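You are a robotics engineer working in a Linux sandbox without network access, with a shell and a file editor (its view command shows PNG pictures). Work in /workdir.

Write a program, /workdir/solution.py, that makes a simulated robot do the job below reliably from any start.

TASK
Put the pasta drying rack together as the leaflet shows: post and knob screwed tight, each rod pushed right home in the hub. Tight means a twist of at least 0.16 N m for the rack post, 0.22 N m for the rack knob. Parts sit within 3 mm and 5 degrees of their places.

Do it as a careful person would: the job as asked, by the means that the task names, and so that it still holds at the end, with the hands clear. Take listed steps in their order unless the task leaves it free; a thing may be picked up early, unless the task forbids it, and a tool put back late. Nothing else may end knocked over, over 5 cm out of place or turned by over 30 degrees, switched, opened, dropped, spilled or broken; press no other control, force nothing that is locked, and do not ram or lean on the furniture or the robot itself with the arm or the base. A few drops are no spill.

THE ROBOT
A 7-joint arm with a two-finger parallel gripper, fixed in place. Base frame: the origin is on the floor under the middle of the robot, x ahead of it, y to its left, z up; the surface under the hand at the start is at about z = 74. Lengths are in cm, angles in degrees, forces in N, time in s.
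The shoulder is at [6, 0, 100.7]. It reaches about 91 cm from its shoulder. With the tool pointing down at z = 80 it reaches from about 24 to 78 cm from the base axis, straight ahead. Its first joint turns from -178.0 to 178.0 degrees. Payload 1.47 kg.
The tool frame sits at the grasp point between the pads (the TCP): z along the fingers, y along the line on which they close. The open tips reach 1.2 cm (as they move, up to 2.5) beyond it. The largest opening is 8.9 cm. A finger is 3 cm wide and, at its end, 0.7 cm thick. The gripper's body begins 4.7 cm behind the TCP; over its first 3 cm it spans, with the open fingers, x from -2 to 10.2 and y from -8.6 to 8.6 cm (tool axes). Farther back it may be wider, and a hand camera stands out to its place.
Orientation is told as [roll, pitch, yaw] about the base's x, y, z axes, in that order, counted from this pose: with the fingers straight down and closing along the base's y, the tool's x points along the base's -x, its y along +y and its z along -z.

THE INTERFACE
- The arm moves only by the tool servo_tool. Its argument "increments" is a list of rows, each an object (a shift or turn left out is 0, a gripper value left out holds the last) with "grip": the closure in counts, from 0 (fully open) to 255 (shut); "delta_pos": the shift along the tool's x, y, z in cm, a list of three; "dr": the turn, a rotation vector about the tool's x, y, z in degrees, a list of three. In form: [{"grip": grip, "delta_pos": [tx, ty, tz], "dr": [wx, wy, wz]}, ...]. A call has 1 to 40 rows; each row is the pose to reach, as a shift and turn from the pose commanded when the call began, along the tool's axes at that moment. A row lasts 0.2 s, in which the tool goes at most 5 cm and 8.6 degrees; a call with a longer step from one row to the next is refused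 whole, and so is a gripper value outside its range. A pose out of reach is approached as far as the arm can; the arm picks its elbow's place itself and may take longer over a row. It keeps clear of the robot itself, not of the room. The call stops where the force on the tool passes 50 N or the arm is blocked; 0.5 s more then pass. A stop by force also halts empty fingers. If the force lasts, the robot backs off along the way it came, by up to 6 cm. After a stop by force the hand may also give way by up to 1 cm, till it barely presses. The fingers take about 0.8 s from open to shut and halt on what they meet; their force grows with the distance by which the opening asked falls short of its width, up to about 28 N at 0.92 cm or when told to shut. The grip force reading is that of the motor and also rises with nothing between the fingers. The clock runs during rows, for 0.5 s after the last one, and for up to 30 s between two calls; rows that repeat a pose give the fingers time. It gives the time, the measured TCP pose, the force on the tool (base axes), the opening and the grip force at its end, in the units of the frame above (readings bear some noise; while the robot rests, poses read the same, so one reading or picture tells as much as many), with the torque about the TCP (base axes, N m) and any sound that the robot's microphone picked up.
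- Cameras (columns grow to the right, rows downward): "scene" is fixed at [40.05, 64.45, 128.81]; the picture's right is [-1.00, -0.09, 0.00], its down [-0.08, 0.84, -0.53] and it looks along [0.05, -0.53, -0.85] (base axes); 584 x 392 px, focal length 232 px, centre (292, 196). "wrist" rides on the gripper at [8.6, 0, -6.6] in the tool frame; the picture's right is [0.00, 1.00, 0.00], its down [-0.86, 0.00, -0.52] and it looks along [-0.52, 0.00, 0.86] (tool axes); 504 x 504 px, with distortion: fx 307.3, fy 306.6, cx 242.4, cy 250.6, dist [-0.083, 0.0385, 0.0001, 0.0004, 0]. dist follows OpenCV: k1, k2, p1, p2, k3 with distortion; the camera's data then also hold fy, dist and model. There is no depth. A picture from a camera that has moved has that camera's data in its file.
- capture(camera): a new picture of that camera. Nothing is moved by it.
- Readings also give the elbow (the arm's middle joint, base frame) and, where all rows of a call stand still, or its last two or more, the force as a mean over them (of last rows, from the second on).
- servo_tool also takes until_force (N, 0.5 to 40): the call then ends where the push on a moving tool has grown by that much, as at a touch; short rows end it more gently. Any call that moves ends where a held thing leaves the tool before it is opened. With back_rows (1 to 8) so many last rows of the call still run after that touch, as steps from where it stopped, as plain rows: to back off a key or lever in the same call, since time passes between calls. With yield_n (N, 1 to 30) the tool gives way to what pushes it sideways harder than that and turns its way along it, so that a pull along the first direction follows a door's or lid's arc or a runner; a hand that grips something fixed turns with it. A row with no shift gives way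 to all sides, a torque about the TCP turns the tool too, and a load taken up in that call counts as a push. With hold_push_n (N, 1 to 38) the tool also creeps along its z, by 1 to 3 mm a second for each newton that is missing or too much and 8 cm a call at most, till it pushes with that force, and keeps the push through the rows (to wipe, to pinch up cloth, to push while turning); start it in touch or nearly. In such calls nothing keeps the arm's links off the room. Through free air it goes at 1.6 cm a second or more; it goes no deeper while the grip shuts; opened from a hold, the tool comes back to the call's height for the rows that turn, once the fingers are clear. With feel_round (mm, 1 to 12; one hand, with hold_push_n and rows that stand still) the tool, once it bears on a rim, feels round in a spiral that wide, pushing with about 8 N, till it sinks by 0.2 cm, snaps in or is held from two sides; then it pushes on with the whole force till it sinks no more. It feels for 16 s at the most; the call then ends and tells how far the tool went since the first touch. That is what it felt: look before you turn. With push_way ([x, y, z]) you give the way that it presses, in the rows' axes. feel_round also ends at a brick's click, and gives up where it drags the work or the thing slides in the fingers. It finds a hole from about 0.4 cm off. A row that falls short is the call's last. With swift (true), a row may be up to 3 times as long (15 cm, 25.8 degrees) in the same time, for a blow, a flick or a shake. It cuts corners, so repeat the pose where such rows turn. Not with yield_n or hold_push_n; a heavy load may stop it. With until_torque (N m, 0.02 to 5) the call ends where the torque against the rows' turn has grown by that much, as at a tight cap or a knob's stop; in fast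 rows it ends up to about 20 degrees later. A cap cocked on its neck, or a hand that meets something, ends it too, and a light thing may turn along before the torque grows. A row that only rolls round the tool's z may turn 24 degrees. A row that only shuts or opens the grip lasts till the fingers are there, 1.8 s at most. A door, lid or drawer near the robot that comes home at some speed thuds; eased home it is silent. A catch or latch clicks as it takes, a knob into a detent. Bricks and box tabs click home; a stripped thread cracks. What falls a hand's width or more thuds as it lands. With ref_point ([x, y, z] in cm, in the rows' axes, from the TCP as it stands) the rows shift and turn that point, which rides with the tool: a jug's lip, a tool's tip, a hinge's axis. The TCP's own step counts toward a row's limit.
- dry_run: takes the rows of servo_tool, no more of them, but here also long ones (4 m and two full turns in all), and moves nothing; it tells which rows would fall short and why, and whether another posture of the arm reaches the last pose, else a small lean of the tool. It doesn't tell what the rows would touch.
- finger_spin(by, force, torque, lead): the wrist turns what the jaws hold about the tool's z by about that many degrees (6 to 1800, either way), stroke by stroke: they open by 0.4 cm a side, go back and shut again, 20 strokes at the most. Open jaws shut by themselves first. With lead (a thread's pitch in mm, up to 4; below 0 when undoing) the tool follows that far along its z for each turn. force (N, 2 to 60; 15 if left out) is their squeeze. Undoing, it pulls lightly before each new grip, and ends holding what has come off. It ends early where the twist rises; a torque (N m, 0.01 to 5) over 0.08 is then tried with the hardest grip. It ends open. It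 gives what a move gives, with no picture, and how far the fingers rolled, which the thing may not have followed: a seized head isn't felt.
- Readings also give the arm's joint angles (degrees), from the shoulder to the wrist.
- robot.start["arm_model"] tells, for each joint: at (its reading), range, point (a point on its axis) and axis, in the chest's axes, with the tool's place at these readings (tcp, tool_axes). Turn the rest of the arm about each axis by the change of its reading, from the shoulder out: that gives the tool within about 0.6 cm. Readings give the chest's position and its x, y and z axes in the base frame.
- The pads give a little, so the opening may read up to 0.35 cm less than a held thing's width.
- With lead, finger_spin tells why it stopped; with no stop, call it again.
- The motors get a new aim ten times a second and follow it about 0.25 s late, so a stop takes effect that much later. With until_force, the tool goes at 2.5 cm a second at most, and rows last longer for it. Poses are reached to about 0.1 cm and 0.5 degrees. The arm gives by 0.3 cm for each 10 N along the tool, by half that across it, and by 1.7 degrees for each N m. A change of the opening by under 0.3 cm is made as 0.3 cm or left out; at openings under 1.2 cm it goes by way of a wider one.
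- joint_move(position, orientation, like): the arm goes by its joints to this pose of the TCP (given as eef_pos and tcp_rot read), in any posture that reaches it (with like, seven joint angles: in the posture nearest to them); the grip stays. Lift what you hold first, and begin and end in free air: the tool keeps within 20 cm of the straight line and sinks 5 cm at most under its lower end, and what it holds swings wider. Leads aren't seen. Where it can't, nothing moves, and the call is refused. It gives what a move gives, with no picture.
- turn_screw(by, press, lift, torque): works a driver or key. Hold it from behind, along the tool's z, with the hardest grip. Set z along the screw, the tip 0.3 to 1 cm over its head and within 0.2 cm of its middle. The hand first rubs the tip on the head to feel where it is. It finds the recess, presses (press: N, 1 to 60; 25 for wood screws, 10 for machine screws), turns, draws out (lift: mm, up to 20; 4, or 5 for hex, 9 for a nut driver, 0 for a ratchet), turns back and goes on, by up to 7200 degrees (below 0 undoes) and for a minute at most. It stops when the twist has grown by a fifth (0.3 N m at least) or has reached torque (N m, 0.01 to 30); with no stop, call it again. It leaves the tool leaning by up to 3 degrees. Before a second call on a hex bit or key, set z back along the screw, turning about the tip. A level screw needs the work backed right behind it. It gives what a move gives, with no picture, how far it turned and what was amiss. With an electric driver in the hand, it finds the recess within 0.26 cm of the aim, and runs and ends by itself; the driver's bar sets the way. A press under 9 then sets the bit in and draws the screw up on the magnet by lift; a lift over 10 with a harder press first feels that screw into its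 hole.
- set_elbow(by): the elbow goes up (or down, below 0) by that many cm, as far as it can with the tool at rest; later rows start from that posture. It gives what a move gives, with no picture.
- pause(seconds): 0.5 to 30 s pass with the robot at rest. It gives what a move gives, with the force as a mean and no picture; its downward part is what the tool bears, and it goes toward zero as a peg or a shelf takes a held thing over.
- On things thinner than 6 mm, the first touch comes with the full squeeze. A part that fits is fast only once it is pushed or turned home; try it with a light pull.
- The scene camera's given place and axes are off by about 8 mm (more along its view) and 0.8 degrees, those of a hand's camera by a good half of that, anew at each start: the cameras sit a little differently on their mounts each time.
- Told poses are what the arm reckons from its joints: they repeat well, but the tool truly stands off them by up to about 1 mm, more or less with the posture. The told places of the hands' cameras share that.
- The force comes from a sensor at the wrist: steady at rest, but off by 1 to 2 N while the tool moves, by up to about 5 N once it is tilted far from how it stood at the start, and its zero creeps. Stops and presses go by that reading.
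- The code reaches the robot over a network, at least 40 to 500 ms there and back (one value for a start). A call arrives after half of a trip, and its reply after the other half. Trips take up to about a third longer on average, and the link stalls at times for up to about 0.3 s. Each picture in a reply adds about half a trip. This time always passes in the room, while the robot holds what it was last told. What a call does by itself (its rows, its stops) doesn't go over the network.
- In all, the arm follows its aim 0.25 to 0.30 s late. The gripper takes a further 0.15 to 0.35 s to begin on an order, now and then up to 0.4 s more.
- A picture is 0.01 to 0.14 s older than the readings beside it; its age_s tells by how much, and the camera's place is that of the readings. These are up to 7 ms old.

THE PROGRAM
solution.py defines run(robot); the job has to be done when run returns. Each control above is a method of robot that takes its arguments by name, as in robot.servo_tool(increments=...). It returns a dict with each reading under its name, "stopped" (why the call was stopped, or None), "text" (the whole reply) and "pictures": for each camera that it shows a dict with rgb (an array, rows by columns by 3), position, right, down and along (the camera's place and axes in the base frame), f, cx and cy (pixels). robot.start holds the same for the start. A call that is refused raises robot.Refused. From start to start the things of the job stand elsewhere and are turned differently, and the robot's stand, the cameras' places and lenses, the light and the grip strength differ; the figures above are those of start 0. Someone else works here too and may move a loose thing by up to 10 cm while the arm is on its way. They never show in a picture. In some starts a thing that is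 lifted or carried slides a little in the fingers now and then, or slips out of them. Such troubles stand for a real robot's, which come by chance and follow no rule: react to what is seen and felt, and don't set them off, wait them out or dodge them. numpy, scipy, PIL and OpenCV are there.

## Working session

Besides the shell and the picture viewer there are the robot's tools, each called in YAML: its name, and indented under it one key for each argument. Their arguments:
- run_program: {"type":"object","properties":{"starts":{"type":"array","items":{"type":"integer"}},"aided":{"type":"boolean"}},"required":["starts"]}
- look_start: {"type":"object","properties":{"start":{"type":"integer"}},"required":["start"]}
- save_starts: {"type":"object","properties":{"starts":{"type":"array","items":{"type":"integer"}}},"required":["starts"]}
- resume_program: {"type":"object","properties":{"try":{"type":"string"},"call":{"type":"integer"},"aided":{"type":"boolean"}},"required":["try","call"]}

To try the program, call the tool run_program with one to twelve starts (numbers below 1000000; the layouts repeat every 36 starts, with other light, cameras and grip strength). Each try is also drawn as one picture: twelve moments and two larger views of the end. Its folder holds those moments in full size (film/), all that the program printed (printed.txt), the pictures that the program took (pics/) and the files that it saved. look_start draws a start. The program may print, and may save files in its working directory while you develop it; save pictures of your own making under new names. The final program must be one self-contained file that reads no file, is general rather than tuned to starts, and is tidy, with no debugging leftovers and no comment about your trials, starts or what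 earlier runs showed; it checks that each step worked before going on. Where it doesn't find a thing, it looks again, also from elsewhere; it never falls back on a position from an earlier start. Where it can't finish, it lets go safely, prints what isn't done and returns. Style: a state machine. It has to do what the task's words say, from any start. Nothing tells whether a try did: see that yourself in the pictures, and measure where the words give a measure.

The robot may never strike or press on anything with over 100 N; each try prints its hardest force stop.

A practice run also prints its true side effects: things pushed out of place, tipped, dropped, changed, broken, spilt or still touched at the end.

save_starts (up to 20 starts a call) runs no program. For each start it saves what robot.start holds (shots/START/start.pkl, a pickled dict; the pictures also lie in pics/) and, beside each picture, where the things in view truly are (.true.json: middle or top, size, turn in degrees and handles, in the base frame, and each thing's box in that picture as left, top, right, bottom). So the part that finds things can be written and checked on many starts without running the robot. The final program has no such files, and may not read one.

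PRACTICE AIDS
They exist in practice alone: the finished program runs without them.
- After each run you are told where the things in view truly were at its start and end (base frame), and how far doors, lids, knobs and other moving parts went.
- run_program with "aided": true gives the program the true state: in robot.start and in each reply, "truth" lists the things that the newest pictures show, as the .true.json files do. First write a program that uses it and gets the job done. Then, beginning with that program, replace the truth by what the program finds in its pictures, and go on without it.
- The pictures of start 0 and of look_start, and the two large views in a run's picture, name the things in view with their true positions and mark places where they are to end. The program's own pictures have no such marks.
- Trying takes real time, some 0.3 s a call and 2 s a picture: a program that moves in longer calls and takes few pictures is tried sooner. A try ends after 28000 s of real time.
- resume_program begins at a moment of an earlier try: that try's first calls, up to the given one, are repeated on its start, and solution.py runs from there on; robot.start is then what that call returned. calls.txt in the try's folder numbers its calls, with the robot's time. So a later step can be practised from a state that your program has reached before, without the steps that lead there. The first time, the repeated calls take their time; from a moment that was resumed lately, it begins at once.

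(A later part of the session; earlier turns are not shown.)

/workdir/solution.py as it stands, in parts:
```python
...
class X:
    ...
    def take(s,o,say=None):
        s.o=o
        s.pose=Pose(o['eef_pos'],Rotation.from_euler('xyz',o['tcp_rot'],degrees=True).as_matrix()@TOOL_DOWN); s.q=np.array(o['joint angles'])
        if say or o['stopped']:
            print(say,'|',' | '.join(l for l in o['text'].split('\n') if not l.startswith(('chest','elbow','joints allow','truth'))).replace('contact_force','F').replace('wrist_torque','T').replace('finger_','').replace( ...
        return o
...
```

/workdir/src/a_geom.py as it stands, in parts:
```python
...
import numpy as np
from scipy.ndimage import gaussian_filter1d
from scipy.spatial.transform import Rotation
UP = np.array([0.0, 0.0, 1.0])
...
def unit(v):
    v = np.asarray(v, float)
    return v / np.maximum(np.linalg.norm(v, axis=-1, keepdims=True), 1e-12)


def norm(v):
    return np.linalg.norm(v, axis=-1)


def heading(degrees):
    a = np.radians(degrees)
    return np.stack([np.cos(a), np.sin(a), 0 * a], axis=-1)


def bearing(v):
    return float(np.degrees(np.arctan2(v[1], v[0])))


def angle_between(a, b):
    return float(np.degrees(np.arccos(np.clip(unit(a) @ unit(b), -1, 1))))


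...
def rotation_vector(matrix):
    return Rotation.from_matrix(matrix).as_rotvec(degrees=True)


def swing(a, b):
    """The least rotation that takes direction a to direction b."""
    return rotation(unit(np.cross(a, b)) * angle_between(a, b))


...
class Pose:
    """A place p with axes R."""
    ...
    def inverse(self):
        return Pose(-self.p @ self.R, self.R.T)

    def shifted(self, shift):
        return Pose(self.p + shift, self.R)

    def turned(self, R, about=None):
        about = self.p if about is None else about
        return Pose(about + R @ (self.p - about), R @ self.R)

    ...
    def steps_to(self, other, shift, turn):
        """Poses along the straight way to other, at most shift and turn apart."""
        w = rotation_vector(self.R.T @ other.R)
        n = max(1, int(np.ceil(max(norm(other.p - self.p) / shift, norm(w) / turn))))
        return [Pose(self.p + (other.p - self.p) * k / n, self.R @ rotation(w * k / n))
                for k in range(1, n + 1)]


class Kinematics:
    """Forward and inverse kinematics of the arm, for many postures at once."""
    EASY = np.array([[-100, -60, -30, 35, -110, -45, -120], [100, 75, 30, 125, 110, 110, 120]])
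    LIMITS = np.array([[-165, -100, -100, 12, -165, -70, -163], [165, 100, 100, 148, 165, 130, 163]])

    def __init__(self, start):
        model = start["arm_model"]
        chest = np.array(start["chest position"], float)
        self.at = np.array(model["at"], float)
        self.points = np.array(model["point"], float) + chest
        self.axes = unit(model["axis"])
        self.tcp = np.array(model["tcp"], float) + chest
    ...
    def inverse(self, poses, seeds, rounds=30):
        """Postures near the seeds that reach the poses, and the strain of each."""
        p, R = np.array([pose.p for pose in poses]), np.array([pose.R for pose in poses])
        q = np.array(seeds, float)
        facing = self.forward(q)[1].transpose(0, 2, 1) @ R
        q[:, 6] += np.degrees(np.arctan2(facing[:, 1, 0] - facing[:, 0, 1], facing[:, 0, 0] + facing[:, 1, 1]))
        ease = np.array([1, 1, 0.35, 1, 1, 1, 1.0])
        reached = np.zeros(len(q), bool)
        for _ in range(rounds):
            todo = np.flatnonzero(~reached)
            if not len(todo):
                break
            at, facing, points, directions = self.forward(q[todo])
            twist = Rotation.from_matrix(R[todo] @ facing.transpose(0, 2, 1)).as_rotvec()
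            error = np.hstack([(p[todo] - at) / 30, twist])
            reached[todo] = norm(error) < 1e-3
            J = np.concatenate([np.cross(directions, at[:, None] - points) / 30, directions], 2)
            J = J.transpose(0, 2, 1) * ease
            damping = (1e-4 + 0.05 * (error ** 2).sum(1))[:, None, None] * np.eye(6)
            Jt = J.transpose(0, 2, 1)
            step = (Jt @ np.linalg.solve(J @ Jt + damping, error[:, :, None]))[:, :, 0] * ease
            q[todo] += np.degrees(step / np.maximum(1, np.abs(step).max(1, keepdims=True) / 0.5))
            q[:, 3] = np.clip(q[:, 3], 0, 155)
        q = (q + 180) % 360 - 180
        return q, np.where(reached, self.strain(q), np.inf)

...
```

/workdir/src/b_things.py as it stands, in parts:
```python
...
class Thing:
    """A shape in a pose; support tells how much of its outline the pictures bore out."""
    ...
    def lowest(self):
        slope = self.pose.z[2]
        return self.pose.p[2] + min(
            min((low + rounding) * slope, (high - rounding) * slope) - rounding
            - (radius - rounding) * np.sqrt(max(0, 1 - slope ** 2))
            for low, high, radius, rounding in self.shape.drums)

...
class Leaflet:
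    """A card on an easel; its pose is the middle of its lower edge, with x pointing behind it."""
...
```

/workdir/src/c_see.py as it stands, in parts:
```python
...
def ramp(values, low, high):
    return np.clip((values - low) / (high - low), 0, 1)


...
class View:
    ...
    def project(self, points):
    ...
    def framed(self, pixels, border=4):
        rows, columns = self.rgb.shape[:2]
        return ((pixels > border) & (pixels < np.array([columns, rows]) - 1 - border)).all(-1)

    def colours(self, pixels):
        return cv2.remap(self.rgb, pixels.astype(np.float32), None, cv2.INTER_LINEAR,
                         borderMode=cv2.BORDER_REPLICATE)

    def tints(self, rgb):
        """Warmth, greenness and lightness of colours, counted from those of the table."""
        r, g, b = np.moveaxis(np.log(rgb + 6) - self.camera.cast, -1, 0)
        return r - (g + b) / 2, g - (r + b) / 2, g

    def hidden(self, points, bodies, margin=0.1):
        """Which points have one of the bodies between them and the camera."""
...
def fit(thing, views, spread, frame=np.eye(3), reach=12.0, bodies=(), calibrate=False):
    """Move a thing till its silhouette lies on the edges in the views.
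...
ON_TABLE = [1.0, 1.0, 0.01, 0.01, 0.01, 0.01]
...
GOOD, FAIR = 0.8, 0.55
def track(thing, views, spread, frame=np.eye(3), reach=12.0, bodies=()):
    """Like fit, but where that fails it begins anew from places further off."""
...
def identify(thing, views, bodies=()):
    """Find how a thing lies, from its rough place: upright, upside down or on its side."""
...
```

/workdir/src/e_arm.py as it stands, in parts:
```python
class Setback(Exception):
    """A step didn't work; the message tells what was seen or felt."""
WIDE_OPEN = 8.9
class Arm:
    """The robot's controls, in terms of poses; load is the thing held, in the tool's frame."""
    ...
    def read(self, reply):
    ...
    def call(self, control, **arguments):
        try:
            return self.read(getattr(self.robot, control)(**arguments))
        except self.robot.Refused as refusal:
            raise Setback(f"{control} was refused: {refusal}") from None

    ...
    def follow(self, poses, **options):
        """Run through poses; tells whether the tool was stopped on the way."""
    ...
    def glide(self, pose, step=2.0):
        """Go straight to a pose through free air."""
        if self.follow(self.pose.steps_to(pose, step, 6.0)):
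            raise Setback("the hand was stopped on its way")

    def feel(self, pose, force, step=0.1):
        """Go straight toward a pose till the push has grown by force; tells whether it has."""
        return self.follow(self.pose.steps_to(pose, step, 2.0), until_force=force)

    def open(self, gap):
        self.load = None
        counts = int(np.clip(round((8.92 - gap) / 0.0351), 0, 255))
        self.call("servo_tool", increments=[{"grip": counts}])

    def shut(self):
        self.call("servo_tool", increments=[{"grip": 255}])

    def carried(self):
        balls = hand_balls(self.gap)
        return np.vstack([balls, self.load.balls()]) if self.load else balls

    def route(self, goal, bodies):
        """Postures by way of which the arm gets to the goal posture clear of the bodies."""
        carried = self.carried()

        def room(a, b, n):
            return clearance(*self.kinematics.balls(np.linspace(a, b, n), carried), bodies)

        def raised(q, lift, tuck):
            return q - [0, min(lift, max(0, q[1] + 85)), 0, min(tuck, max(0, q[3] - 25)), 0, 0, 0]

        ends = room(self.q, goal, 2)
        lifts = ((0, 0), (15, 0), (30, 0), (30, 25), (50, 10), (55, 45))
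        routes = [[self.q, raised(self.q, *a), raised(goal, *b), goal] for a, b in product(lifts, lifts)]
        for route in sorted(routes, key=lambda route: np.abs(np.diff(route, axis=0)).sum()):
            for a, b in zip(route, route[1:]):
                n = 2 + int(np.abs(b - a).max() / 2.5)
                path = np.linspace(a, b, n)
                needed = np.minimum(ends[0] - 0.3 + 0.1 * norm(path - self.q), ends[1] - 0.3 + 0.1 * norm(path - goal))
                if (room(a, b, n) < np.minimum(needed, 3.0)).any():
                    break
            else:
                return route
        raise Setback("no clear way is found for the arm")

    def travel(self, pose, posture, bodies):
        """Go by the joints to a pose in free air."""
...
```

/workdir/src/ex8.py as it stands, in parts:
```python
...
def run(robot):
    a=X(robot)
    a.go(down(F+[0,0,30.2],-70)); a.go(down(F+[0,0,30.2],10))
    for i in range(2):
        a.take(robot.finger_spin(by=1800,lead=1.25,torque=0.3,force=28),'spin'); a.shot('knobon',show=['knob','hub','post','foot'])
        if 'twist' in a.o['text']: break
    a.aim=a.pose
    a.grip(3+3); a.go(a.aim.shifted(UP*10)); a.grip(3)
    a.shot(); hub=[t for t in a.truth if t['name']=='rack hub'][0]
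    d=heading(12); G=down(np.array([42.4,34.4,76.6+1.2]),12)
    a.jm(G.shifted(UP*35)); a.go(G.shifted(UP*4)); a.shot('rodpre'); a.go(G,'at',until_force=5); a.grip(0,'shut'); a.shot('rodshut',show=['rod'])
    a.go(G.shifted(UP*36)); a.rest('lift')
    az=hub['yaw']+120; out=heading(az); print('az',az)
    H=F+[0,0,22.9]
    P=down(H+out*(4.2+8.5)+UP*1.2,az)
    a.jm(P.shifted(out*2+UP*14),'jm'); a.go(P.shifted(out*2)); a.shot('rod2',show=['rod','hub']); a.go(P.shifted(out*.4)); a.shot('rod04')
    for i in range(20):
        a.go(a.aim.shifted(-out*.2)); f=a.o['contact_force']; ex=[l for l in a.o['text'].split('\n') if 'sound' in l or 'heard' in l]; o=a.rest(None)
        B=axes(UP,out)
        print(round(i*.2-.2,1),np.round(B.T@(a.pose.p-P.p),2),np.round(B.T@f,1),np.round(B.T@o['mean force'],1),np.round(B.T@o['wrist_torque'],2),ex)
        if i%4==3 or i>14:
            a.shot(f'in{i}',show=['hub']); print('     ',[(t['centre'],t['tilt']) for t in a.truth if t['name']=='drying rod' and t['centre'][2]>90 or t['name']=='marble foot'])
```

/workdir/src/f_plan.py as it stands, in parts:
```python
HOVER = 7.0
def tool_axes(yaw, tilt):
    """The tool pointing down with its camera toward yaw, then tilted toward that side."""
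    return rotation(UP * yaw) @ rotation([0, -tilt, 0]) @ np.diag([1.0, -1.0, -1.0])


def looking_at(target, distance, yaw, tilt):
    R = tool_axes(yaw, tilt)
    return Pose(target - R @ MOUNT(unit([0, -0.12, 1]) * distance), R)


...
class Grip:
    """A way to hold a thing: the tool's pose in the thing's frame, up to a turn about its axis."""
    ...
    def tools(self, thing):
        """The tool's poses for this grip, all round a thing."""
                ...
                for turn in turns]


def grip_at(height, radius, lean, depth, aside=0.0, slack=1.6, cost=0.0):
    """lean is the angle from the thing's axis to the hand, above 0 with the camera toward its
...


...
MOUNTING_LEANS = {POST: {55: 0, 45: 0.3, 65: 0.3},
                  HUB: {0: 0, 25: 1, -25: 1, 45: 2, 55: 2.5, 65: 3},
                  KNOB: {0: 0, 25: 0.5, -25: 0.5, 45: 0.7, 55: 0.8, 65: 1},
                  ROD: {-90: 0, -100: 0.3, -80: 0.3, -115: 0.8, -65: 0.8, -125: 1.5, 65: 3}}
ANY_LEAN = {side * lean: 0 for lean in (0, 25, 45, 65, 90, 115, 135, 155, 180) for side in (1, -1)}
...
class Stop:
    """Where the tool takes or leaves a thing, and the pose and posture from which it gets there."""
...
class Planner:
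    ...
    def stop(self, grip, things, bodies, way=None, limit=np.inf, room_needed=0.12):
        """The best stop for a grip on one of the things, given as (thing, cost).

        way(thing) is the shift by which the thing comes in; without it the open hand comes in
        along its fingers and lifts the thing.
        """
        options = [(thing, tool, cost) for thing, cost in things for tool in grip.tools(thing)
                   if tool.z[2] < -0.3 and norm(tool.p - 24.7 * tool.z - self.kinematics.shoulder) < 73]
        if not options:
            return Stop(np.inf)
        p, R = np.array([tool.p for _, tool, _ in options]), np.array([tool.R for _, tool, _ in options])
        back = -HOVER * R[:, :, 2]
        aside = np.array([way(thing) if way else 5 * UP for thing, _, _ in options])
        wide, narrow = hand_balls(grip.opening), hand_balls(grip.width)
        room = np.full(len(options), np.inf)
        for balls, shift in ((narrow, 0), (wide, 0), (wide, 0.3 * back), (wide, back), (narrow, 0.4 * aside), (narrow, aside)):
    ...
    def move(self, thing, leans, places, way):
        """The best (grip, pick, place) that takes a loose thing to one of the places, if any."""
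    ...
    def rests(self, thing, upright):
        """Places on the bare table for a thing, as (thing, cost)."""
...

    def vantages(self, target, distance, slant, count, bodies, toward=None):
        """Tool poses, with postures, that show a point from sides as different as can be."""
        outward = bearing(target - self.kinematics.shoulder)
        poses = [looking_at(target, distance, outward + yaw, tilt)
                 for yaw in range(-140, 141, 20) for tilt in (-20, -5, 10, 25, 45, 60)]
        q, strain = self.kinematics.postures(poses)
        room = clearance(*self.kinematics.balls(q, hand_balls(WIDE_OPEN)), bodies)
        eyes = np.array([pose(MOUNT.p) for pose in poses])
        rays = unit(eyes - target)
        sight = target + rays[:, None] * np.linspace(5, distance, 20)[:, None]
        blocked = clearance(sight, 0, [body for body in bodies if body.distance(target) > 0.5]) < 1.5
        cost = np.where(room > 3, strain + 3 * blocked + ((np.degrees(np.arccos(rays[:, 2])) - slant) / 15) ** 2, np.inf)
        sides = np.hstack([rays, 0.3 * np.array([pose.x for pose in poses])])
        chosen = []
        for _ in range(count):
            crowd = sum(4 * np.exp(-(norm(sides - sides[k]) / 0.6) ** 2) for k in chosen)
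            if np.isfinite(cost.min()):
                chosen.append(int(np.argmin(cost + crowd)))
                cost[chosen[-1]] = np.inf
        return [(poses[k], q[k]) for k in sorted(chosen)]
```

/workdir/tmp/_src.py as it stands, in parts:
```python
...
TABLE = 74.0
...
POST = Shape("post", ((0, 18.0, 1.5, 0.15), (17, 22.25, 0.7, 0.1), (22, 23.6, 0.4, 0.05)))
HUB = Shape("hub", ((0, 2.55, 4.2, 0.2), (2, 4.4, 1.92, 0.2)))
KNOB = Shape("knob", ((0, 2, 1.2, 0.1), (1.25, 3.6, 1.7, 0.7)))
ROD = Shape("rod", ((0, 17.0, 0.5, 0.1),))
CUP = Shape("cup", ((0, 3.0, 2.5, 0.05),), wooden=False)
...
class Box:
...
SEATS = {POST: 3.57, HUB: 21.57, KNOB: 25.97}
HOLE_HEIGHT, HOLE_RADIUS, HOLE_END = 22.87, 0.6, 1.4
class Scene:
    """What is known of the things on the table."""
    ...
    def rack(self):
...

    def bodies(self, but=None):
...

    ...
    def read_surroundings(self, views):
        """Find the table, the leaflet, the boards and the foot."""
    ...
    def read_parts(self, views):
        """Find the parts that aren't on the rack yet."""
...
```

```bash
cd /workdir && python3 - <<'E'
s=open('src/a_geom.py').read()
s=s.replace("[[-100, -60, -30, 35, -110, -45, -120], [100, 75, 30, 125, 110, 110, 120]]","[[-100, -60, -30, 48, -110, -45, -120], [100, 75, 30, 138, 110, 110, 120]]")
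s=s.replace("[[-165, -100, -100, 12, -165, -70, -163], [165, 100, 100, 148, 165, 130, 163]]","[[-165, -100, -100, 31, -165, -70, -160], [165, 100, 100, 158, 165, 130, 160]]")
s=s.replace("np.clip(q[:, 3], 0, 155)","np.clip(q[:, 3], 25, 175)")
open('src/a_geom.py','w').write(s)
s=open('src/e_arm.py').read()
s=s.replace('''        def raised(q, lift, tuck):
            return q - [0, min(lift, max(0, q[1] + 85)), 0, min(tuck, max(0, q[3] - 25)), 0, 0, 0]
''','''        def raised(q, lift, fold):
            return q + [0, np.clip(-85 - q[1], -lift, 0), 0, np.clip(fold, min(0, 35 - q[3]), max(0, 150 - q[3])), 0, 0, 0]
''').replace("((0, 0), (15, 0), (30, 0), (30, 25), (50, 10), (55, 45))","((0, 0), (12, 0), (25, 0), (10, -20), (30, 20), (30, -25), (50, 25), (60, 0))")
open('src/e_arm.py','w').write(s)
s=open('src/f_plan.py').read()
s=s.replace('''        options = [(thing, tool, cost) for thing, cost in things for tool in grip.tools(thing)
''','''        options = [(thing, tool, cost) for thing, cost in things for tool in grip.tools(thing)
''').replace(", count, bodies, toward=None):",", count, bodies):")
open('src/f_plan.py','w').write(s)
s=open('src/c_see.py').read()
s+='''

def hole_bearing(hub, views, bodies):
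    """The bearing (0 to 60) of the holes in an upright hub's rim, and how clearly they show."""
    turns, heights = np.arange(0, 360, 0.5), np.linspace(-0.9, 0.9, 19)
    out = heading(turns)
    rim = hub.pose.p + UP * (HOLE_HEIGHT - SEATS[HUB]) + out * HUB.radius
    r = np.hypot(heights[:, None], np.radians(np.arange(-15, 15.1, 0.5)) * HUB.radius)
    inside, around = ramp(HOLE_RADIUS - r, -0.03, 0.06), (r > HOLE_RADIUS + 0.05) & (r < HOLE_RADIUS + 0.35)
    pattern = around / around.sum() - inside / inside.sum()
    total, weights = 0, 1e-6
    for view in views:
        light = view.tints(view.colours(view.project(rim + UP * heights[:, None, None])))[2]
        dark = sum(correlate1d(row, part, mode="wrap") for row, part in zip(light, pattern))
        facing = (out * unit((view.pose.p - rim) * [1, 1, 0])).sum(1)
        seen = view.framed(view.project(rim), 20) & ~view.hidden(rim + out * 0.3, [*view.fingers, *bodies], 0.6)
        weight = gaussian_filter1d(ramp(facing, 0.55, 0.95) * seen, 6, mode="wrap").reshape(6, -1)
        total, weights = total + (dark.reshape(6, -1) * weight).sum(0), weights + weight.sum(0)
    score = total / weights
    peak = np.argmax(score)
    near = np.arange(-14, 15)
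    share = np.maximum(0, score[(peak + near) % len(score)] - 0.4 * score[peak]) + 1e-9
    return (peak + near @ share / share.sum()) * 0.5, float(score[peak])
'''
open('src/c_see.py','w').write(s)
s=open('src/a_geom.py').read().replace("import gaussian_filter1d","import correlate1d, gaussian_filter1d"); open('src/a_geom.py','w').write(s)
E
cat > src/g_job.py <<'E'


class State(Enum):
    SURVEY = auto()
    CALIBRATE = auto()
    DRAW_FOOT_NEAR = auto()
    LOCATE = auto()
    PICK = auto()
    PUT_ASIDE = auto()
    MOUNT = auto()
    TIGHTEN = auto()
    FIND_HOLES = auto()
    INSPECT = auto()
    PUSH_HOME = auto()
    RECOVER = auto()
    GIVE_UP = auto()
    END = auto()


# Distances from its place, along its axis, at which a part meets the rack and comes to rest on it.
MEETS = {POST: 1.45, HUB: 5.6, KNOB: 1.2, ROD: 2.8}
RESTS = {POST: 0.55, HUB: 0.0, KNOB: 0.7, ROD: 0.0}
# Twists (N m): the one aimed at, then the least that will do; and the grips for screwing.
TWISTS = {POST: (0.28, 0.2), KNOB: (0.3, 0.25)}
SCREW_GRIPS = {POST: grip_at(17.5, 1.5, 0, 0.75, slack=1.2), KNOB: grip_at(2.4, 1.7, 0, 1.15, slack=1.2)}
THREAD_PITCH = 1.25
SEARCH = [np.zeros(3), *heading(np.arange(0, 360, 90)) * 0.13, *heading(np.arange(22, 360, 45)) * 0.25]
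STATIONS = ((50, 46), (58, 22), (62, -2), (58, -27), (38, -25), (37, 12))
FOOT_REACH = 64.0
IN_HAND = [0.6, 0.05, 0.6, 0.3, 5.0, 0.3]
MOST_SETBACKS = 25


def lift_from_rack(thing):
    """The shift from a part's place to where it waits before it is put on."""
    if thing.shape is ROD:
        return thing.pose.z * (MEETS[ROD] + 1.2) + UP * 3
    return UP * (MEETS[thing.shape] + 3)


def lift_from_table(thing):
    return UP * 5


class Job:
    def __init__(self, robot):
        self.arm = Arm(robot)
        self.scene = Scene(self.arm.kinematics.shoulder)
        self.planner = Planner(self.arm.kinematics, self.scene)
        self.calibrated = self.holes_known = False
        self.tight, self.unscrewed = set(), 0.0
        self.surveys = self.setbacks = 0
        self.overview_views, self.plan, self.part, self.hole = [], None, None, None
        self.mounting = False

    def run(self):
        state = State.SURVEY
        while state is not State.END:
            state = self.step(state)

    def step(self, state):
        try:
            return getattr(self, state.name.lower())()
        except Setback as setback:
            print(f"{state.name}: {setback}")
            self.setbacks += 1
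            if state is State.GIVE_UP:
                return State.END
            return State.RECOVER if self.setbacks < MOST_SETBACKS else State.GIVE_UP

    def wanted(self):
        """The part that is to go on next, if any."""
        for shape in (POST, HUB, KNOB):
            if shape not in self.scene.stack:
                return shape
        return ROD if len(self.scene.filled) < 6 else None

    def next_state(self):
        stack = self.scene.stack
        if self.too_far() > 0 and not stack:
            return State.DRAW_FOOT_NEAR
        if stack and stack[-1] in TWISTS and stack[-1] not in self.tight:
            return State.TIGHTEN
        if self.wanted() is ROD and not self.holes_known:
            return State.FIND_HOLES
        return State.LOCATE if self.wanted() else State.INSPECT

    def too_far(self):
        return norm((self.scene.foot.pose.p - self.arm.kinematics.shoulder)[:2]) - FOOT_REACH

    # Looking

    def look_round(self, target, distance, slant, count):
        views = []
        self.arm.open(WIDE_OPEN)
        for pose, posture in self.planner.vantages(target, distance, slant, count, self.scene.bodies()):
            self.arm.travel(pose, posture, self.scene.bodies())
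            views.append(self.arm.look())
        return views

    def around(self, thing, but=None):
        """The bodies that may hide part of a thing."""
        return [body for body in self.scene.bodies(but) if isinstance(body, (Thing, Leaflet))
                and norm(body.middle - thing.middle) > 1.5]

    def on_rack(self, thing, views, slack=0.5):
        """A part of the rack as the views show it, or None if it isn't there."""
        spread = [0.15, 0.15, slack, 1.5, 1.5, 0.1] if thing.shape is ROD else [0.15, 0.15, slack, 0.3, 0.3, 0.1]
        seen = track(thing, views, spread, thing.pose.R, 10, self.around(thing))
        return seen if seen.support > FAIR and norm(seen.middle - thing.middle) < MEETS[thing.shape] + 0.3 else None

    def check_foot(self, view):
        """Make sure that the foot still stands where it was measured."""
        foot = self.scene.foot
        held = [self.arm.held()] if self.arm.load else []
        seen = fit(foot, [view], ON_TABLE, reach=8, bodies=self.around(foot) + held)
        if seen.pose is not foot.pose and (seen.support < 0.4 or norm(seen.pose.p - foot.pose.p) > 0.5):
            raise Setback("the foot isn't where it was")

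    def check_load(self, view):
        """Measure how the held part sits in the fingers."""
        guess = self.arm.load.carried(view.tool)
        seen = track(guess, [view], IN_HAND, view.tool.R, 20, self.scene.rack())
        if seen.support < FAIR:
            raise Setback(f"the {guess.shape.name} isn't seen clearly in the fingers")
        self.arm.load = seen.carried(view.tool.inverse())

    # Handling

    def go_to(self, stop):
        self.arm.travel(stop.hover, stop.posture, self.scene.bodies())

    def tool_for(self, place):
        """The tool pose, turned as little as can be, that puts the held part in a place."""
        held = self.arm.held().pose
        return self.arm.pose.turned(swing(held.z, place.pose.z), held.p).shifted(place.pose.p - held.p)

    def close_in(self, stop, seen):
        """From its waiting pose, bring the open hand round a thing as it has just been seen."""
        old, new = stop.thing.pose, seen.pose
        tool = stop.tool.turned(swing(old.z, new.z), old.p).shifted(new.p - old.p)
        if self.arm.follow(self.arm.pose.steps_to(tool.shifted(-4.5 * tool.z), 0.5, 2.0)
                           + tool.shifted(-4.5 * tool.z).steps_to(tool, 0.3, 2.0), until_force=6):
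            if norm(self.arm.pose.p - tool.p) > 0.25:
                raise Setback(f"the fingers met something on their way to the {seen.shape.name}")

    def grasp(self, grip, seen):
        arm = self.arm
        arm.shut()
        if abs(arm.gap - grip.width + 0.1) > 0.3:
            raise Setback(f"the fingers shut to {arm.gap:.1f} cm, which isn't the {seen.shape.name}")
        load = seen.pose
        load = (arm.pose.inverse() @ load).turned(swing(arm.pose.R.T @ load.z, arm.pose.R.T @ load.z * [1, 0, 1]))
        arm.load, arm.width = Thing(seen.shape, load.shifted([0, -load.p[1], 0])), arm.gap

    def back_off(self):
        self.arm.glide(self.arm.pose.shifted(-HOVER * self.arm.pose.z))

    def let_go(self):
        self.arm.open(min(WIDE_OPEN, self.arm.gap + 1.4))
        self.back_off()

    def push_in(self, place):
        """Push the held part along its axis into a place; tells how far short of it it stays."""
        way, shape = place.pose.z, place.shape
        short = np.inf
        for _ in range(3):
            before = short
            out = (self.arm.held().pose.p - place.pose.p) @ way
            self.arm.feel(self.arm.pose.shifted(way * (RESTS[shape] - 0.4 - out)), 3.5, 0.1)
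            short = (self.arm.held().pose.p - place.pose.p) @ way - RESTS[shape]
            if short < 0.1 or short > before - 0.1:
                break
        return short

    def set_down(self):
        """Lower the held part till it rests, and let go of it."""
        arm = self.arm
        arm.feel(arm.pose.shifted(UP * (TABLE - 0.3 - arm.held().lowest())), 3.0, 0.2)
        self.scene.loose.append(arm.held())
        self.let_go()

    # States

    def survey(self):
        """Find everything on the table; each new survey looks from other places."""
        arm, scene = self.arm, self.scene
        unknown = [] if scene.foot else [Box(Pose(), (44, -60, TABLE), (110, 70, TABLE + Leaflet.HEIGHT))]
        aside = heading(115 * self.surveys) * 7 * (self.surveys > 0)
        self.surveys += 1
        arm.open(WIDE_OPEN)
        views = self.overview_views = []
        for x, y in STATIONS[::1 if arm.pose.p[1] > 5 else -1]:
            spot = np.array([x, y, TABLE]) + aside
            pose = looking_at(spot, 52, 0.5 * bearing(spot), 26)
            postures, strain = arm.kinematics.postures([pose])
            if np.isfinite(strain[0]):
                arm.travel(pose, postures[0], scene.bodies() + unknown)
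                views.append(arm.look())
        measured = scene.foot
        if not scene.read_surroundings(views):
            raise Setback("the foot isn't found")
        if not self.calibrated or norm(scene.foot.pose.p - measured.pose.p) > 0.25:
            return State.CALIBRATE
        scene.foot = measured
        return self.take_stock(views)

    def take_stock(self, views):
        scene = self.scene
        scene.loose = []
        while scene.stack and not scene.filled and not self.on_rack(scene.home(scene.stack[-1]), views):
            self.tight.discard(scene.stack.pop())
        scene.filled = {hole for hole in scene.filled if self.on_rack(scene.home(ROD, hole), views)}
        scene.read_parts(views)
        return self.next_state()

    def calibrate(self):
        """Measure the foot's place together with the way the camera sits on the hand."""
        scene = self.scene
        views = self.look_round(scene.foot.middle, 25 + 15 * bool(scene.stack), 28, 4)
        for reach in (12, 3):
            foot = fit(scene.foot, views, ON_TABLE, reach=reach, bodies=self.around(scene.foot),
                       calibrate=not self.calibrated)
            if foot.support < FAIR:
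                raise Setback("the foot isn't seen clearly")
            scene.foot = foot
        self.calibrated, self.holes_known = True, False
        scene.read_surroundings(self.overview_views)
        scene.foot = foot
        return self.take_stock(self.overview_views)

    def draw_foot_near(self):
        """Slide a foot that stands out of reach a little nearer, by its stud."""
        arm, scene, foot = self.arm, self.scene, self.scene.foot
        way = unit((arm.kinematics.shoulder - foot.pose.p) * [1, 1, 0])
        grip = grip_at(4.2, 0.4, 0, 0.45)
        tool = Pose(foot.pose(grip.pose.p), tool_axes(bearing(way) + 90, 0))
        hover = tool.shifted(UP * HOVER + way * 2)
        postures, strain = arm.kinematics.postures([hover])
        if not np.isfinite(strain[0]):
            raise Setback("the foot is out of reach")
        stop = Stop(0, foot, tool, hover, postures[0])
        arm.open(grip.opening)
        self.go_to(stop)
        self.check_foot(arm.look())
        self.close_in(stop, foot)
        arm.shut()
        arm.glide(arm.pose.shifted(way * min(self.too_far() + 0.8, 4.3)), 0.2)
        self.let_go()
        return State.SURVEY

    def locate(self):
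        """Look closely at the next part and plan how to move it."""
        scene, shape = self.scene, self.wanted()
        found = [thing for thing in scene.loose if thing.shape is shape]
        if not found:
            raise Setback(f"no loose {shape.name} is found")
        guess = min(found, key=lambda thing: norm(thing.middle - scene.foot.middle))
        views = self.look_round(guess.middle, 19 + 0.3 * shape.length, 38, 2 + (shape is KNOB))
        part = identify(guess, views, self.around(guess))
        if part.support < FAIR or part.lowest() < TABLE - 0.5:
            raise Setback(f"the {shape.name} isn't where it was seen")
        if abs(part.pose.z[2]) > np.cos(np.radians(3)):
            part = Thing.around(shape, part.middle, UP * part.pose.z[2])
        scene.loose[scene.loose.index(guess)] = self.part = part

        self.hole = None
        if shape is ROD:
            empty = [hole for hole in range(6) if hole not in scene.filled]
            self.hole = max(empty, key=lambda hole: norm(scene.home(ROD, hole).middle - part.middle))
        self.plan = self.planner.move(part, MOUNTING_LEANS[shape], [(scene.home(shape, self.hole), 0)], lift_from_rack)
        self.mounting = self.plan is not None
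        for upright in (True, False)[shape in (POST, ROD) or part.pose.z[2] < -0.5:]:
            self.plan = self.plan or self.planner.move(part, ANY_LEAN, self.planner.rests(part, upright), lift_from_table)
        if not self.plan:
            raise Setback(f"no way is found to take hold of the {shape.name}")
        return State.PICK

    def pick(self):
        arm, (grip, pick, _) = self.arm, self.plan
        arm.open(grip.opening)
        self.go_to(pick)
        seen = track(pick.thing, [arm.look()], [1, 1, 0.08, 0.7, 0.7, 5], bodies=self.around(pick.thing))
        if seen.support < FAIR:
            raise Setback(f"the {seen.shape.name} isn't where it was seen")
        self.scene.loose.remove(self.part)
        self.scene.loose.append(seen)
        if norm(seen.middle - pick.thing.middle) > 0.5 or angle_between(seen.pose.z, pick.thing.pose.z) > 5:
            return State.LOCATE
        self.close_in(pick, seen)
        self.grasp(grip, seen)
        self.scene.loose.remove(seen)
        arm.glide(arm.pose.shifted(lift_from_table(seen)), 0.7)
        return State.MOUNT if self.mounting else State.PUT_ASIDE

    def put_aside(self):
        """Lay the held part on the bare table in a way that makes it easier to take."""
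        arm, place = self.arm, self.plan[2]
        self.go_to(place)
        self.check_load(arm.look())
        arm.glide(self.tool_for(place.thing).shifted(UP * 1.5))
        self.set_down()
        return State.LOCATE

    def mount(self):
        """Put the held part on the rack, feeling round for its seat if it doesn't go in at once."""
        arm, scene, place = self.arm, self.scene, self.plan[2].thing
        shape, way = place.shape, place.pose.z
        self.go_to(self.plan[2])
        view = arm.look()
        self.check_foot(view)
        self.check_load(view)
        for offset in SEARCH:
            before = way * (MEETS[shape] + 0.6) + place.pose.R @ offset
            arm.glide(self.tool_for(place).shifted(before), 1.0)
            self.check_load(arm.look())
            arm.glide(self.tool_for(place).shifted(before), 1.0)
            if self.push_in(place) < 0.27:
                break
            out = (arm.held().pose.p - place.pose.p) @ way
            arm.glide(arm.pose.shifted(way * (MEETS[shape] + 0.6 - out)), 0.4)
        else:
            raise Setback(f"the {shape.name} doesn't go into its seat")
        self.let_go()
        if shape is ROD:
            scene.filled.add(self.hole)
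        else:
            scene.stack.append(shape)
        if not self.on_rack(Thing(shape, place.pose.shifted(way * RESTS[shape])), [arm.look()]):
            raise Setback(f"the {shape.name} isn't seen on the rack")
        return self.next_state()

    def tighten(self):
        arm, scene = self.arm, self.scene
        shape = scene.stack[-1]
        grip, home = SCREW_GRIPS[shape], scene.home(shape)
        loose = Thing(shape, home.pose.shifted(UP * RESTS[shape]))
        stop = self.planner.stop(grip, [(loose, 0)], self.around(home))
        if not np.isfinite(stop.cost):
            raise Setback(f"the top of the {shape.name} is out of reach")
        arm.open(grip.opening)
        self.go_to(stop)
        view = arm.look()
        self.check_foot(view)
        seen = self.on_rack(loose, [view])
        if not seen:
            raise Setback(f"the {shape.name} isn't seen on the rack")
        self.close_in(stop, Thing(shape, home.pose.shifted(UP * (seen.pose.p - home.pose.p)[2])))
        aimed, least = TWISTS[shape]
        for twist in (aimed, aimed, aimed, aimed, least):
            reason = arm.call("finger_spin", by=1800, force=28, torque=twist, lead=THREAD_PITCH)["stopped"]
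            if reason:
                break
        self.back_off()
        seen = self.on_rack(home, [arm.look()])
        if not (seen and "torque" in (reason or "") and seen.pose.p[2] - home.pose.p[2] < 0.3):
            raise Setback(f"the {shape.name} isn't screwed tight")
        self.tight.add(shape)
        return self.next_state()

    def find_holes(self):
        scene = self.scene
        hub = scene.home(HUB)
        views = self.look_round(hub.middle, 19, 48, 3)
        seen = self.on_rack(hub, views, 0.15)
        turn, clearness = hole_bearing(seen or hub, views, self.around(hub))
        if not seen or clearness < 0.15:
            raise Setback("the hub's holes aren't seen clearly")
        scene.hole_bearing += (turn - scene.hole_bearing + 30) % 60 - 30
        self.holes_known = True
        return self.next_state()

    def inspect(self):
        """Look the finished rack over."""
        scene = self.scene
        views = self.look_round(scene.home(HUB).middle, 30, 20, 3)
        for hole in range(6):
            home = scene.home(ROD, hole)
            self.part, self.hole = self.on_rack(home, views), hole
            if not self.part:
                raise Setback("a rod isn't seen in its hole")
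            if (self.part.pose.p - home.pose.p) @ home.pose.z > 0.2:
                return State.PUSH_HOME
        print("The rack is put together.")
        return State.END

    def push_home(self):
        return State.END

    def recover(self):
        """Put down what is held and get the hand clear."""
        arm = self.arm
        if arm.load:
            held = arm.held()
            grip = Grip(held.pose.inverse() @ arm.pose, arm.width, arm.width + 1.4, 0)
        self.let_go()
        return State.SURVEY

    def give_up(self):
        print("Not done")
        return State.END


def run(robot):
    Job(robot).run()
E
cat > src/z_debug.py <<'E'


# ---- practice wrapper
import pickle as _pk, time as _tm, traceback as _tb
np.set_printoptions(precision=2, suppress=True, linewidth=200)
_D = dict(n=0, calls=0, truth=None, fits=[], t=0, depth=0, state='')
_NAME = {'post': 'rack post', 'hub': 'rack hub', 'knob': 'rack knob', 'rod': 'drying rod', 'foot': 'marble foot'}
class _Robot:
    def __init__(s, r): s._r = r; s.start = r.start; s.Refused = r.Refused
    def __getattr__(s, k):
        def f(**a):
            o = getattr(s._r, k)(**a); _D['calls'] += 1
            if 'time_s' in o: _D['t'] = o['time_s']
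            if k == 'capture': _D['truth'] = o.get('truth')
            elif k == 'finger_spin': print('    spin', a['torque'], {x: o[x] for x in o if x in ('stopped', 'fingers rolled', 'strokes', 'wrist_torque', 'finger_gap')}, 'z', o['eef_pos'][2], [l for l in o['text'].split('\n') if ':' not in l][:3])
            else:
                odd = [l for l in o['text'].split('\n') if not l.startswith(('time_s', 'eef_pos', 'tcp_rot', 'contact_force', 'wrist_torque', 'finger_', 'joint', 'elbow', 'chest', 'truth', 'mean force')) and l.strip()]
                if odd: print('    #%d %s' % (_D['calls'], k), o['eef_pos'], 'F', o['contact_force'], 'gap', o['finger_gap'], str(odd)[:260])
                if k == 'joint_move' and np.abs(np.array(o['joint angles']) - a['like']).max() > 25: print('    posture', np.round(a['like']), '->', o['joint angles'])
            return o
        return f
_look = Arm.look
def look(s):
    v = _look(s); _D['n'] += 1; v.n = _D['n']; v.truth = _D['truth']
    _pk.dump(dict(pic={k: x for k, x in v.lens.items() if k != 'rgb'}, png=cv2.imencode('.png', v.lens['rgb'])[1], p=s.pose.p, R=s.pose.R, q=s.q, gap=s.gap, truth=v.truth, state=_D['state'],
                  error=(s.camera.error.p, s.camera.error.R), cast=s.camera.cast.copy()), open('v%03d.pkl' % v.n, 'wb'))
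    return v
Arm.look = look
def _say(tag, t, views):
    c = [x for v in views for x in v.truth or [] if x['name'] == _NAME.get(t.shape.name)]
    e = ''
    if c:
        c = min(c, key=lambda x: norm(t.middle - x['centre'])); e = 'err %s tilt %d' % (t.middle - c['centre'], c['tilt']) + (' yaw %d' % c['yaw'] if t.shape in (HUB, ROD) else '')
    print('    %s %s v%d s%.2f %s tilt %.1f az %.1f %s' % (tag, t.shape.name, views[-1].n, t.support, t.middle, angle_between(t.pose.z, UP), bearing(t.pose.z), e))
def _pack(b):
    if isinstance(b, Thing): return (b.shape.name, b.pose.p, b.pose.R)
    if isinstance(b, Leaflet): return ('leaflet', b.pose.p, b.pose.R)
def _wrap(name):
    f = globals()[name]
    def g(thing, views, *a, **k):
        _D['depth'] += 1
        try: t = f(thing, views, *a, **k)
        finally: _D['depth'] -= 1
        if not _D['depth'] and views:
            if thing.shape is not CUP: _say(name, t, views)
            _D['fits'].append((name, _D['state'], [v.n for v in views], _pack(thing), _pack(t), t.support))
        return t
    globals()[name] = g
for _n in ('fit', 'track', 'identify'): _wrap(_n)
_hb = hole_bearing
def hole_bearing(hub, views, bodies):
    r = _hb(hub, views, bodies); print('    holes', r, [x['yaw'] % 60 for x in views[0].truth or [] if x['name'] == 'rack hub']); return r
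_push = Job.push_in
def push_in(s, place):
    r = _push(s, place); print('    pushed %s short %.2f' % (place.shape.name, r)); return r
Job.push_in = push_in
_cl = Job.check_load
def check_load(s, view):
    a = s.arm.load; _cl(s, view); b = s.arm.load
    print('      load moved', b.pose.p - a.pose.p, '%.1f deg' % angle_between(a.pose.z, b.pose.z))
Job.check_load = check_load
_step = Job.step
def step(s, state):
    _D['state'] = state.name
    print('%s call %d t=%.0f cpu=%.0f' % (state.name, _D['calls'], _D['t'], _tm.process_time()))
    r = _step(s, state)
    if state is State.CALIBRATE: print('    camera', s.arm.camera.error.p, rotation_vector(s.arm.camera.error.R))
    if r is State.PICK:
        g, a, b = s.plan
        print('    plan', 'mount' if s.mounting else 'aside', 'grip', g.pose.p, 'lean %.0f' % np.degrees(np.arctan2(-g.pose.z[0], -g.pose.z[2])), 'open %.1f cost %.1f %.1f %.1f' % (g.opening, g.cost, a.cost, b.cost), a.posture.round().astype(int), b.posture.round().astype(int))
    if _STOP(s, state, r): return State.END
    return r
Job.step = step
_STOP = lambda job, state, nxt: False
def run(robot):
    job = Job(_Robot(robot))
    try: job.run()
    except Exception: print(_tb.format_exc())
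    _pk.dump(_D['fits'], open('fits.pkl', 'wb'))
    print('\n' * 60 + 'END setbacks %d stack %d rods %d t=%.0f cpu=%.0f' % (job.setbacks, len(job.scene.stack), len(job.scene.filled), _D['t'], _tm.process_time()))
E
cat > tmp/build.sh <<'E'
#!/bin/bash
# build.sh [extra files]: practice build
cd /workdir && cat src/[a-h]_*.py src/z_debug.py "$@" > solution.py && python3 -c "import ast;ast.parse(open('solution.py').read())" && wc -l solution.py
E
chmod +x tmp/build.sh; echo "MOST_SETBACKS = 3" > tmp/x.py; tmp/build.sh tmp/x.py; python3 -m pyflakes solution.py 2>/dev/null | head
```

```text
1494 solution.py
```

run_program:
  starts: [1,20]
  aided: true

```text
start 1: the program ran to its end; ended at 11 s after 10 calls; force stops 0; side effects: none; picture: runs/015_start1/film.png
truly, at the start (base frame, cm): marble foot middle [44.7, 4.0, 76.5], turned -46.0 degrees; rack hub middle [48.3, -16.4, 77.1], turned 66.0 degrees; drying rod middle [51.3, 45.4, 76.6], turned 58.0 degrees; drying rod middle [49.2, 42.0, 76.6], turned 58.0 degrees; drying rod middle [47.0, 38.7, 76.6], turned 58.0 degrees; drying rod middle [44.9, 35.3, 76.6], turned 58.0 degrees; drying rod middle [42.8, 31.9, 76.6], turned 58.0 degrees; drying rod middle [40.6, 28.5, 76.6], turned 58.0 degrees; rack post middle [65.4, -8.6, 75.5], turned -46.0 degrees; rack knob middle [35.3, -18.9, 76.7], turned -29.0 degrees; hub board middle [48.0, -20.0, 75.9], turned -90.0 degrees
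truly, at the end (base frame, cm): marble foot middle [44.7, 4.0, 76.5], turned -46.0 degrees; rack hub middle [48.3, -16.4, 77.1], turned 66.0 degrees; drying rod middle [51.3, 45.4, 76.6], turned 58.0 degrees; drying rod middle [49.2, 42.0, 76.6], turned 58.0 degrees; drying rod middle [47.0, 38.7, 76.6], turned 58.0 degrees; drying rod middle [44.9, 35.3, 76.6], turned 58.0 degrees; drying rod middle [42.8, 31.9, 76.6], turned 58.0 degrees; drying rod middle [40.6, 28.5, 76.6], turned 58.0 degrees; rack post middle [65.4, -8.6, 75.5], turned -46.0 degrees; rack knob middle [35.3, -18.9, 76.7], turned -29.0 degrees; hub board middle [48.0, -20.0, 75.9], turned -90.0 degrees
SURVEY call 0 t=0 cpu=0
SURVEY: joint_move was refused: it found no way there; nothing moved
RECOVER call 1 t=1 cpu=0
SURVEY call 3 t=4 cpu=0
SURVEY: joint_move was refused: it found no way there; nothing moved
RECOVER call 4 t=5 cpu=0
SURVEY call 6 t=9 cpu=0
SURVEY: joint_move was refused: it found no way there; nothing moved
GIVE_UP call 7 t=10 cpu=0
Not done




























































END setbacks 3 stack 0 rods 0 t=10 cpu=0

start 20: the program ran to its end; ended at 230 s after 67 calls; force stops 0; side effects: none; picture: runs/015_start20/film.png
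truly, at the start (base frame, cm): marble foot middle [45.8, 11.7, 76.5], turned -160.0 degrees; rack hub middle [47.0, -16.8, 76.9], turned -108.0 degrees; drying rod middle [38.4, 54.0, 76.6], turned 102.0 degrees; drying rod middle [39.2, 50.1, 76.6], turned 102.0 degrees; drying rod middle [40.0, 46.2, 76.6], turned 102.0 degrees; drying rod middle [40.8, 42.3, 76.6], turned 102.0 degrees; drying rod middle [41.6, 38.4, 76.6], turned 102.0 degrees; drying rod middle [42.4, 34.4, 76.6], turned 102.0 degrees; rack post middle [58.0, -16.3, 76.2], turned 46.0 degrees; rack knob middle [39.7, -26.5, 76.7], turned 146.0 degrees; rod board middle [40.4, 44.3, 75.3], turned -78.0 degrees
truly, at the end (base frame, cm): marble foot middle [45.8, 11.7, 76.5], turned -160.0 degrees; rack hub middle [47.0, -16.8, 76.9], turned -108.0 degrees; drying rod middle [42.4, 34.4, 76.6], turned 102.0 degrees; rack knob middle [39.7, -26.5, 76.7], turned 146.0 degrees; hub board middle [46.8, -24.6, 75.9], turned -93.0 degrees; pasta rack leaflet middle [80.0, 9.0, 87.3], turned -90.0 degrees
ean 55 open 4.6 cost 0.0 0.5 0.3 [ -27   20   -1  119   49   42 -111] [ 36  26   0  98 -32 102 -32]
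PICK call 33 t=55 cpu=10
    track post v13 s0.99 [ 58.07 -16.37  76.3 ] tilt 86.9 az -134.9 err [ 0.07 -0.07  0.1 ] tilt 87
MOUNT call 39 t=69 cpu=10
    fit foot v14 s0.90 [46.12 11.52 76.51] tilt 0.0 az -157.4 err [ 0.32 -0.18  0.01] tilt 0
    track post v14 s0.96 [45.88 11.49 93.74] tilt 0.2 az 27.1 err [ 0.08 -0.11 -0.06] tilt 1
      load moved [0.02 0.02 0.15] 0.2 deg
    track post v15 s0.96 [45.86 11.69 91.39] tilt 0.4 az 133.5 err [ 0.06 -0.11 -0.11] tilt 0
      load moved [0.   0.   0.03] 0.0 deg
    #47 servo_tool [46.21, 12.86, 88.38] F [-0.2, -0.6, 0.2] gap 3.0 ["stopped in row 18: the force on the tool changed by as much as was asked; the commanded pose now lies on the row's line, as far along as the tool got"]
    pushed post short -0.07
    track post v16 s0.99 [45.93 11.79 89.92] tilt 0.4 az 153.6 err [0.13 0.09 0.02] tilt 0
TIGHTEN call 50 t=87 cpu=11
    fit foot v17 s0.99 [45.95 11.65 76.5 ] tilt 0.0 az -171.3 err [ 0.15 -0.05  0.  ] tilt 0
    track post v17 s0.98 [45.9  11.67 89.88] tilt 0.2 az -177.8 err [ 0.1  -0.03 -0.02] tilt 0
    spin 0.28 {'stopped': None, 'wrist_torque': [0.0, 0.04, 0.0], 'finger_gap': 4.48, 'fingers rolled': 1060.0, 'strokes': 7} z 96.97 []
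    spin 0.28 {'stopped': 'the twist at the wrist rose to the torque asked for', 'wrist_torque': [0.05, 0.03, -0.01], 'finger_gap': 4.48, 'fingers rolled': 362.0, 'strokes': 5} z 96.83 []
    track post v18 s0.98 [45.93 11.65 89.43] tilt 0.2 az -175.7 err [ 0.13 -0.05  0.03] tilt 0
LOCATE call 60 t=218 cpu=11
    identify hub v20 s0.82 [ 47.07 -16.9   76.92] tilt 10.4 az 86.8 err [ 0.07 -0.1   0.02] tilt 10 yaw -108
Traceback (most recent call last):
  File "solution.py", line 1490, in run
    try: job.run()
         ~~~~~~~^^
  File "solution.py", line 1067, in run
    state = self.step(state)
  File "solution.py", line 1479, in step
    r = _step(s, state)
  File "solution.py", line 1071, in step
    return getattr(self, state.name.lower())()
           ~~~~~~~~~~~~~~~~~~~~~~~~~~~~~~~~~^^
  File "solution.py", line 1281, in locate
    for upright in (True, False)[shape in (POST, ROD) or part.pose.z[2] < -0.5:]:
                   ~~~~~~~~~~~~~^^^^^^^^^^^^^^^^^^^^^^^^^^^^^^^^^^^^^^^^^^^^^^^^
TypeError: slice indices must be integers or None or have an __index__ method





























































END setbacks 0 stack 1 rods 0 t=230 cpu=12
```

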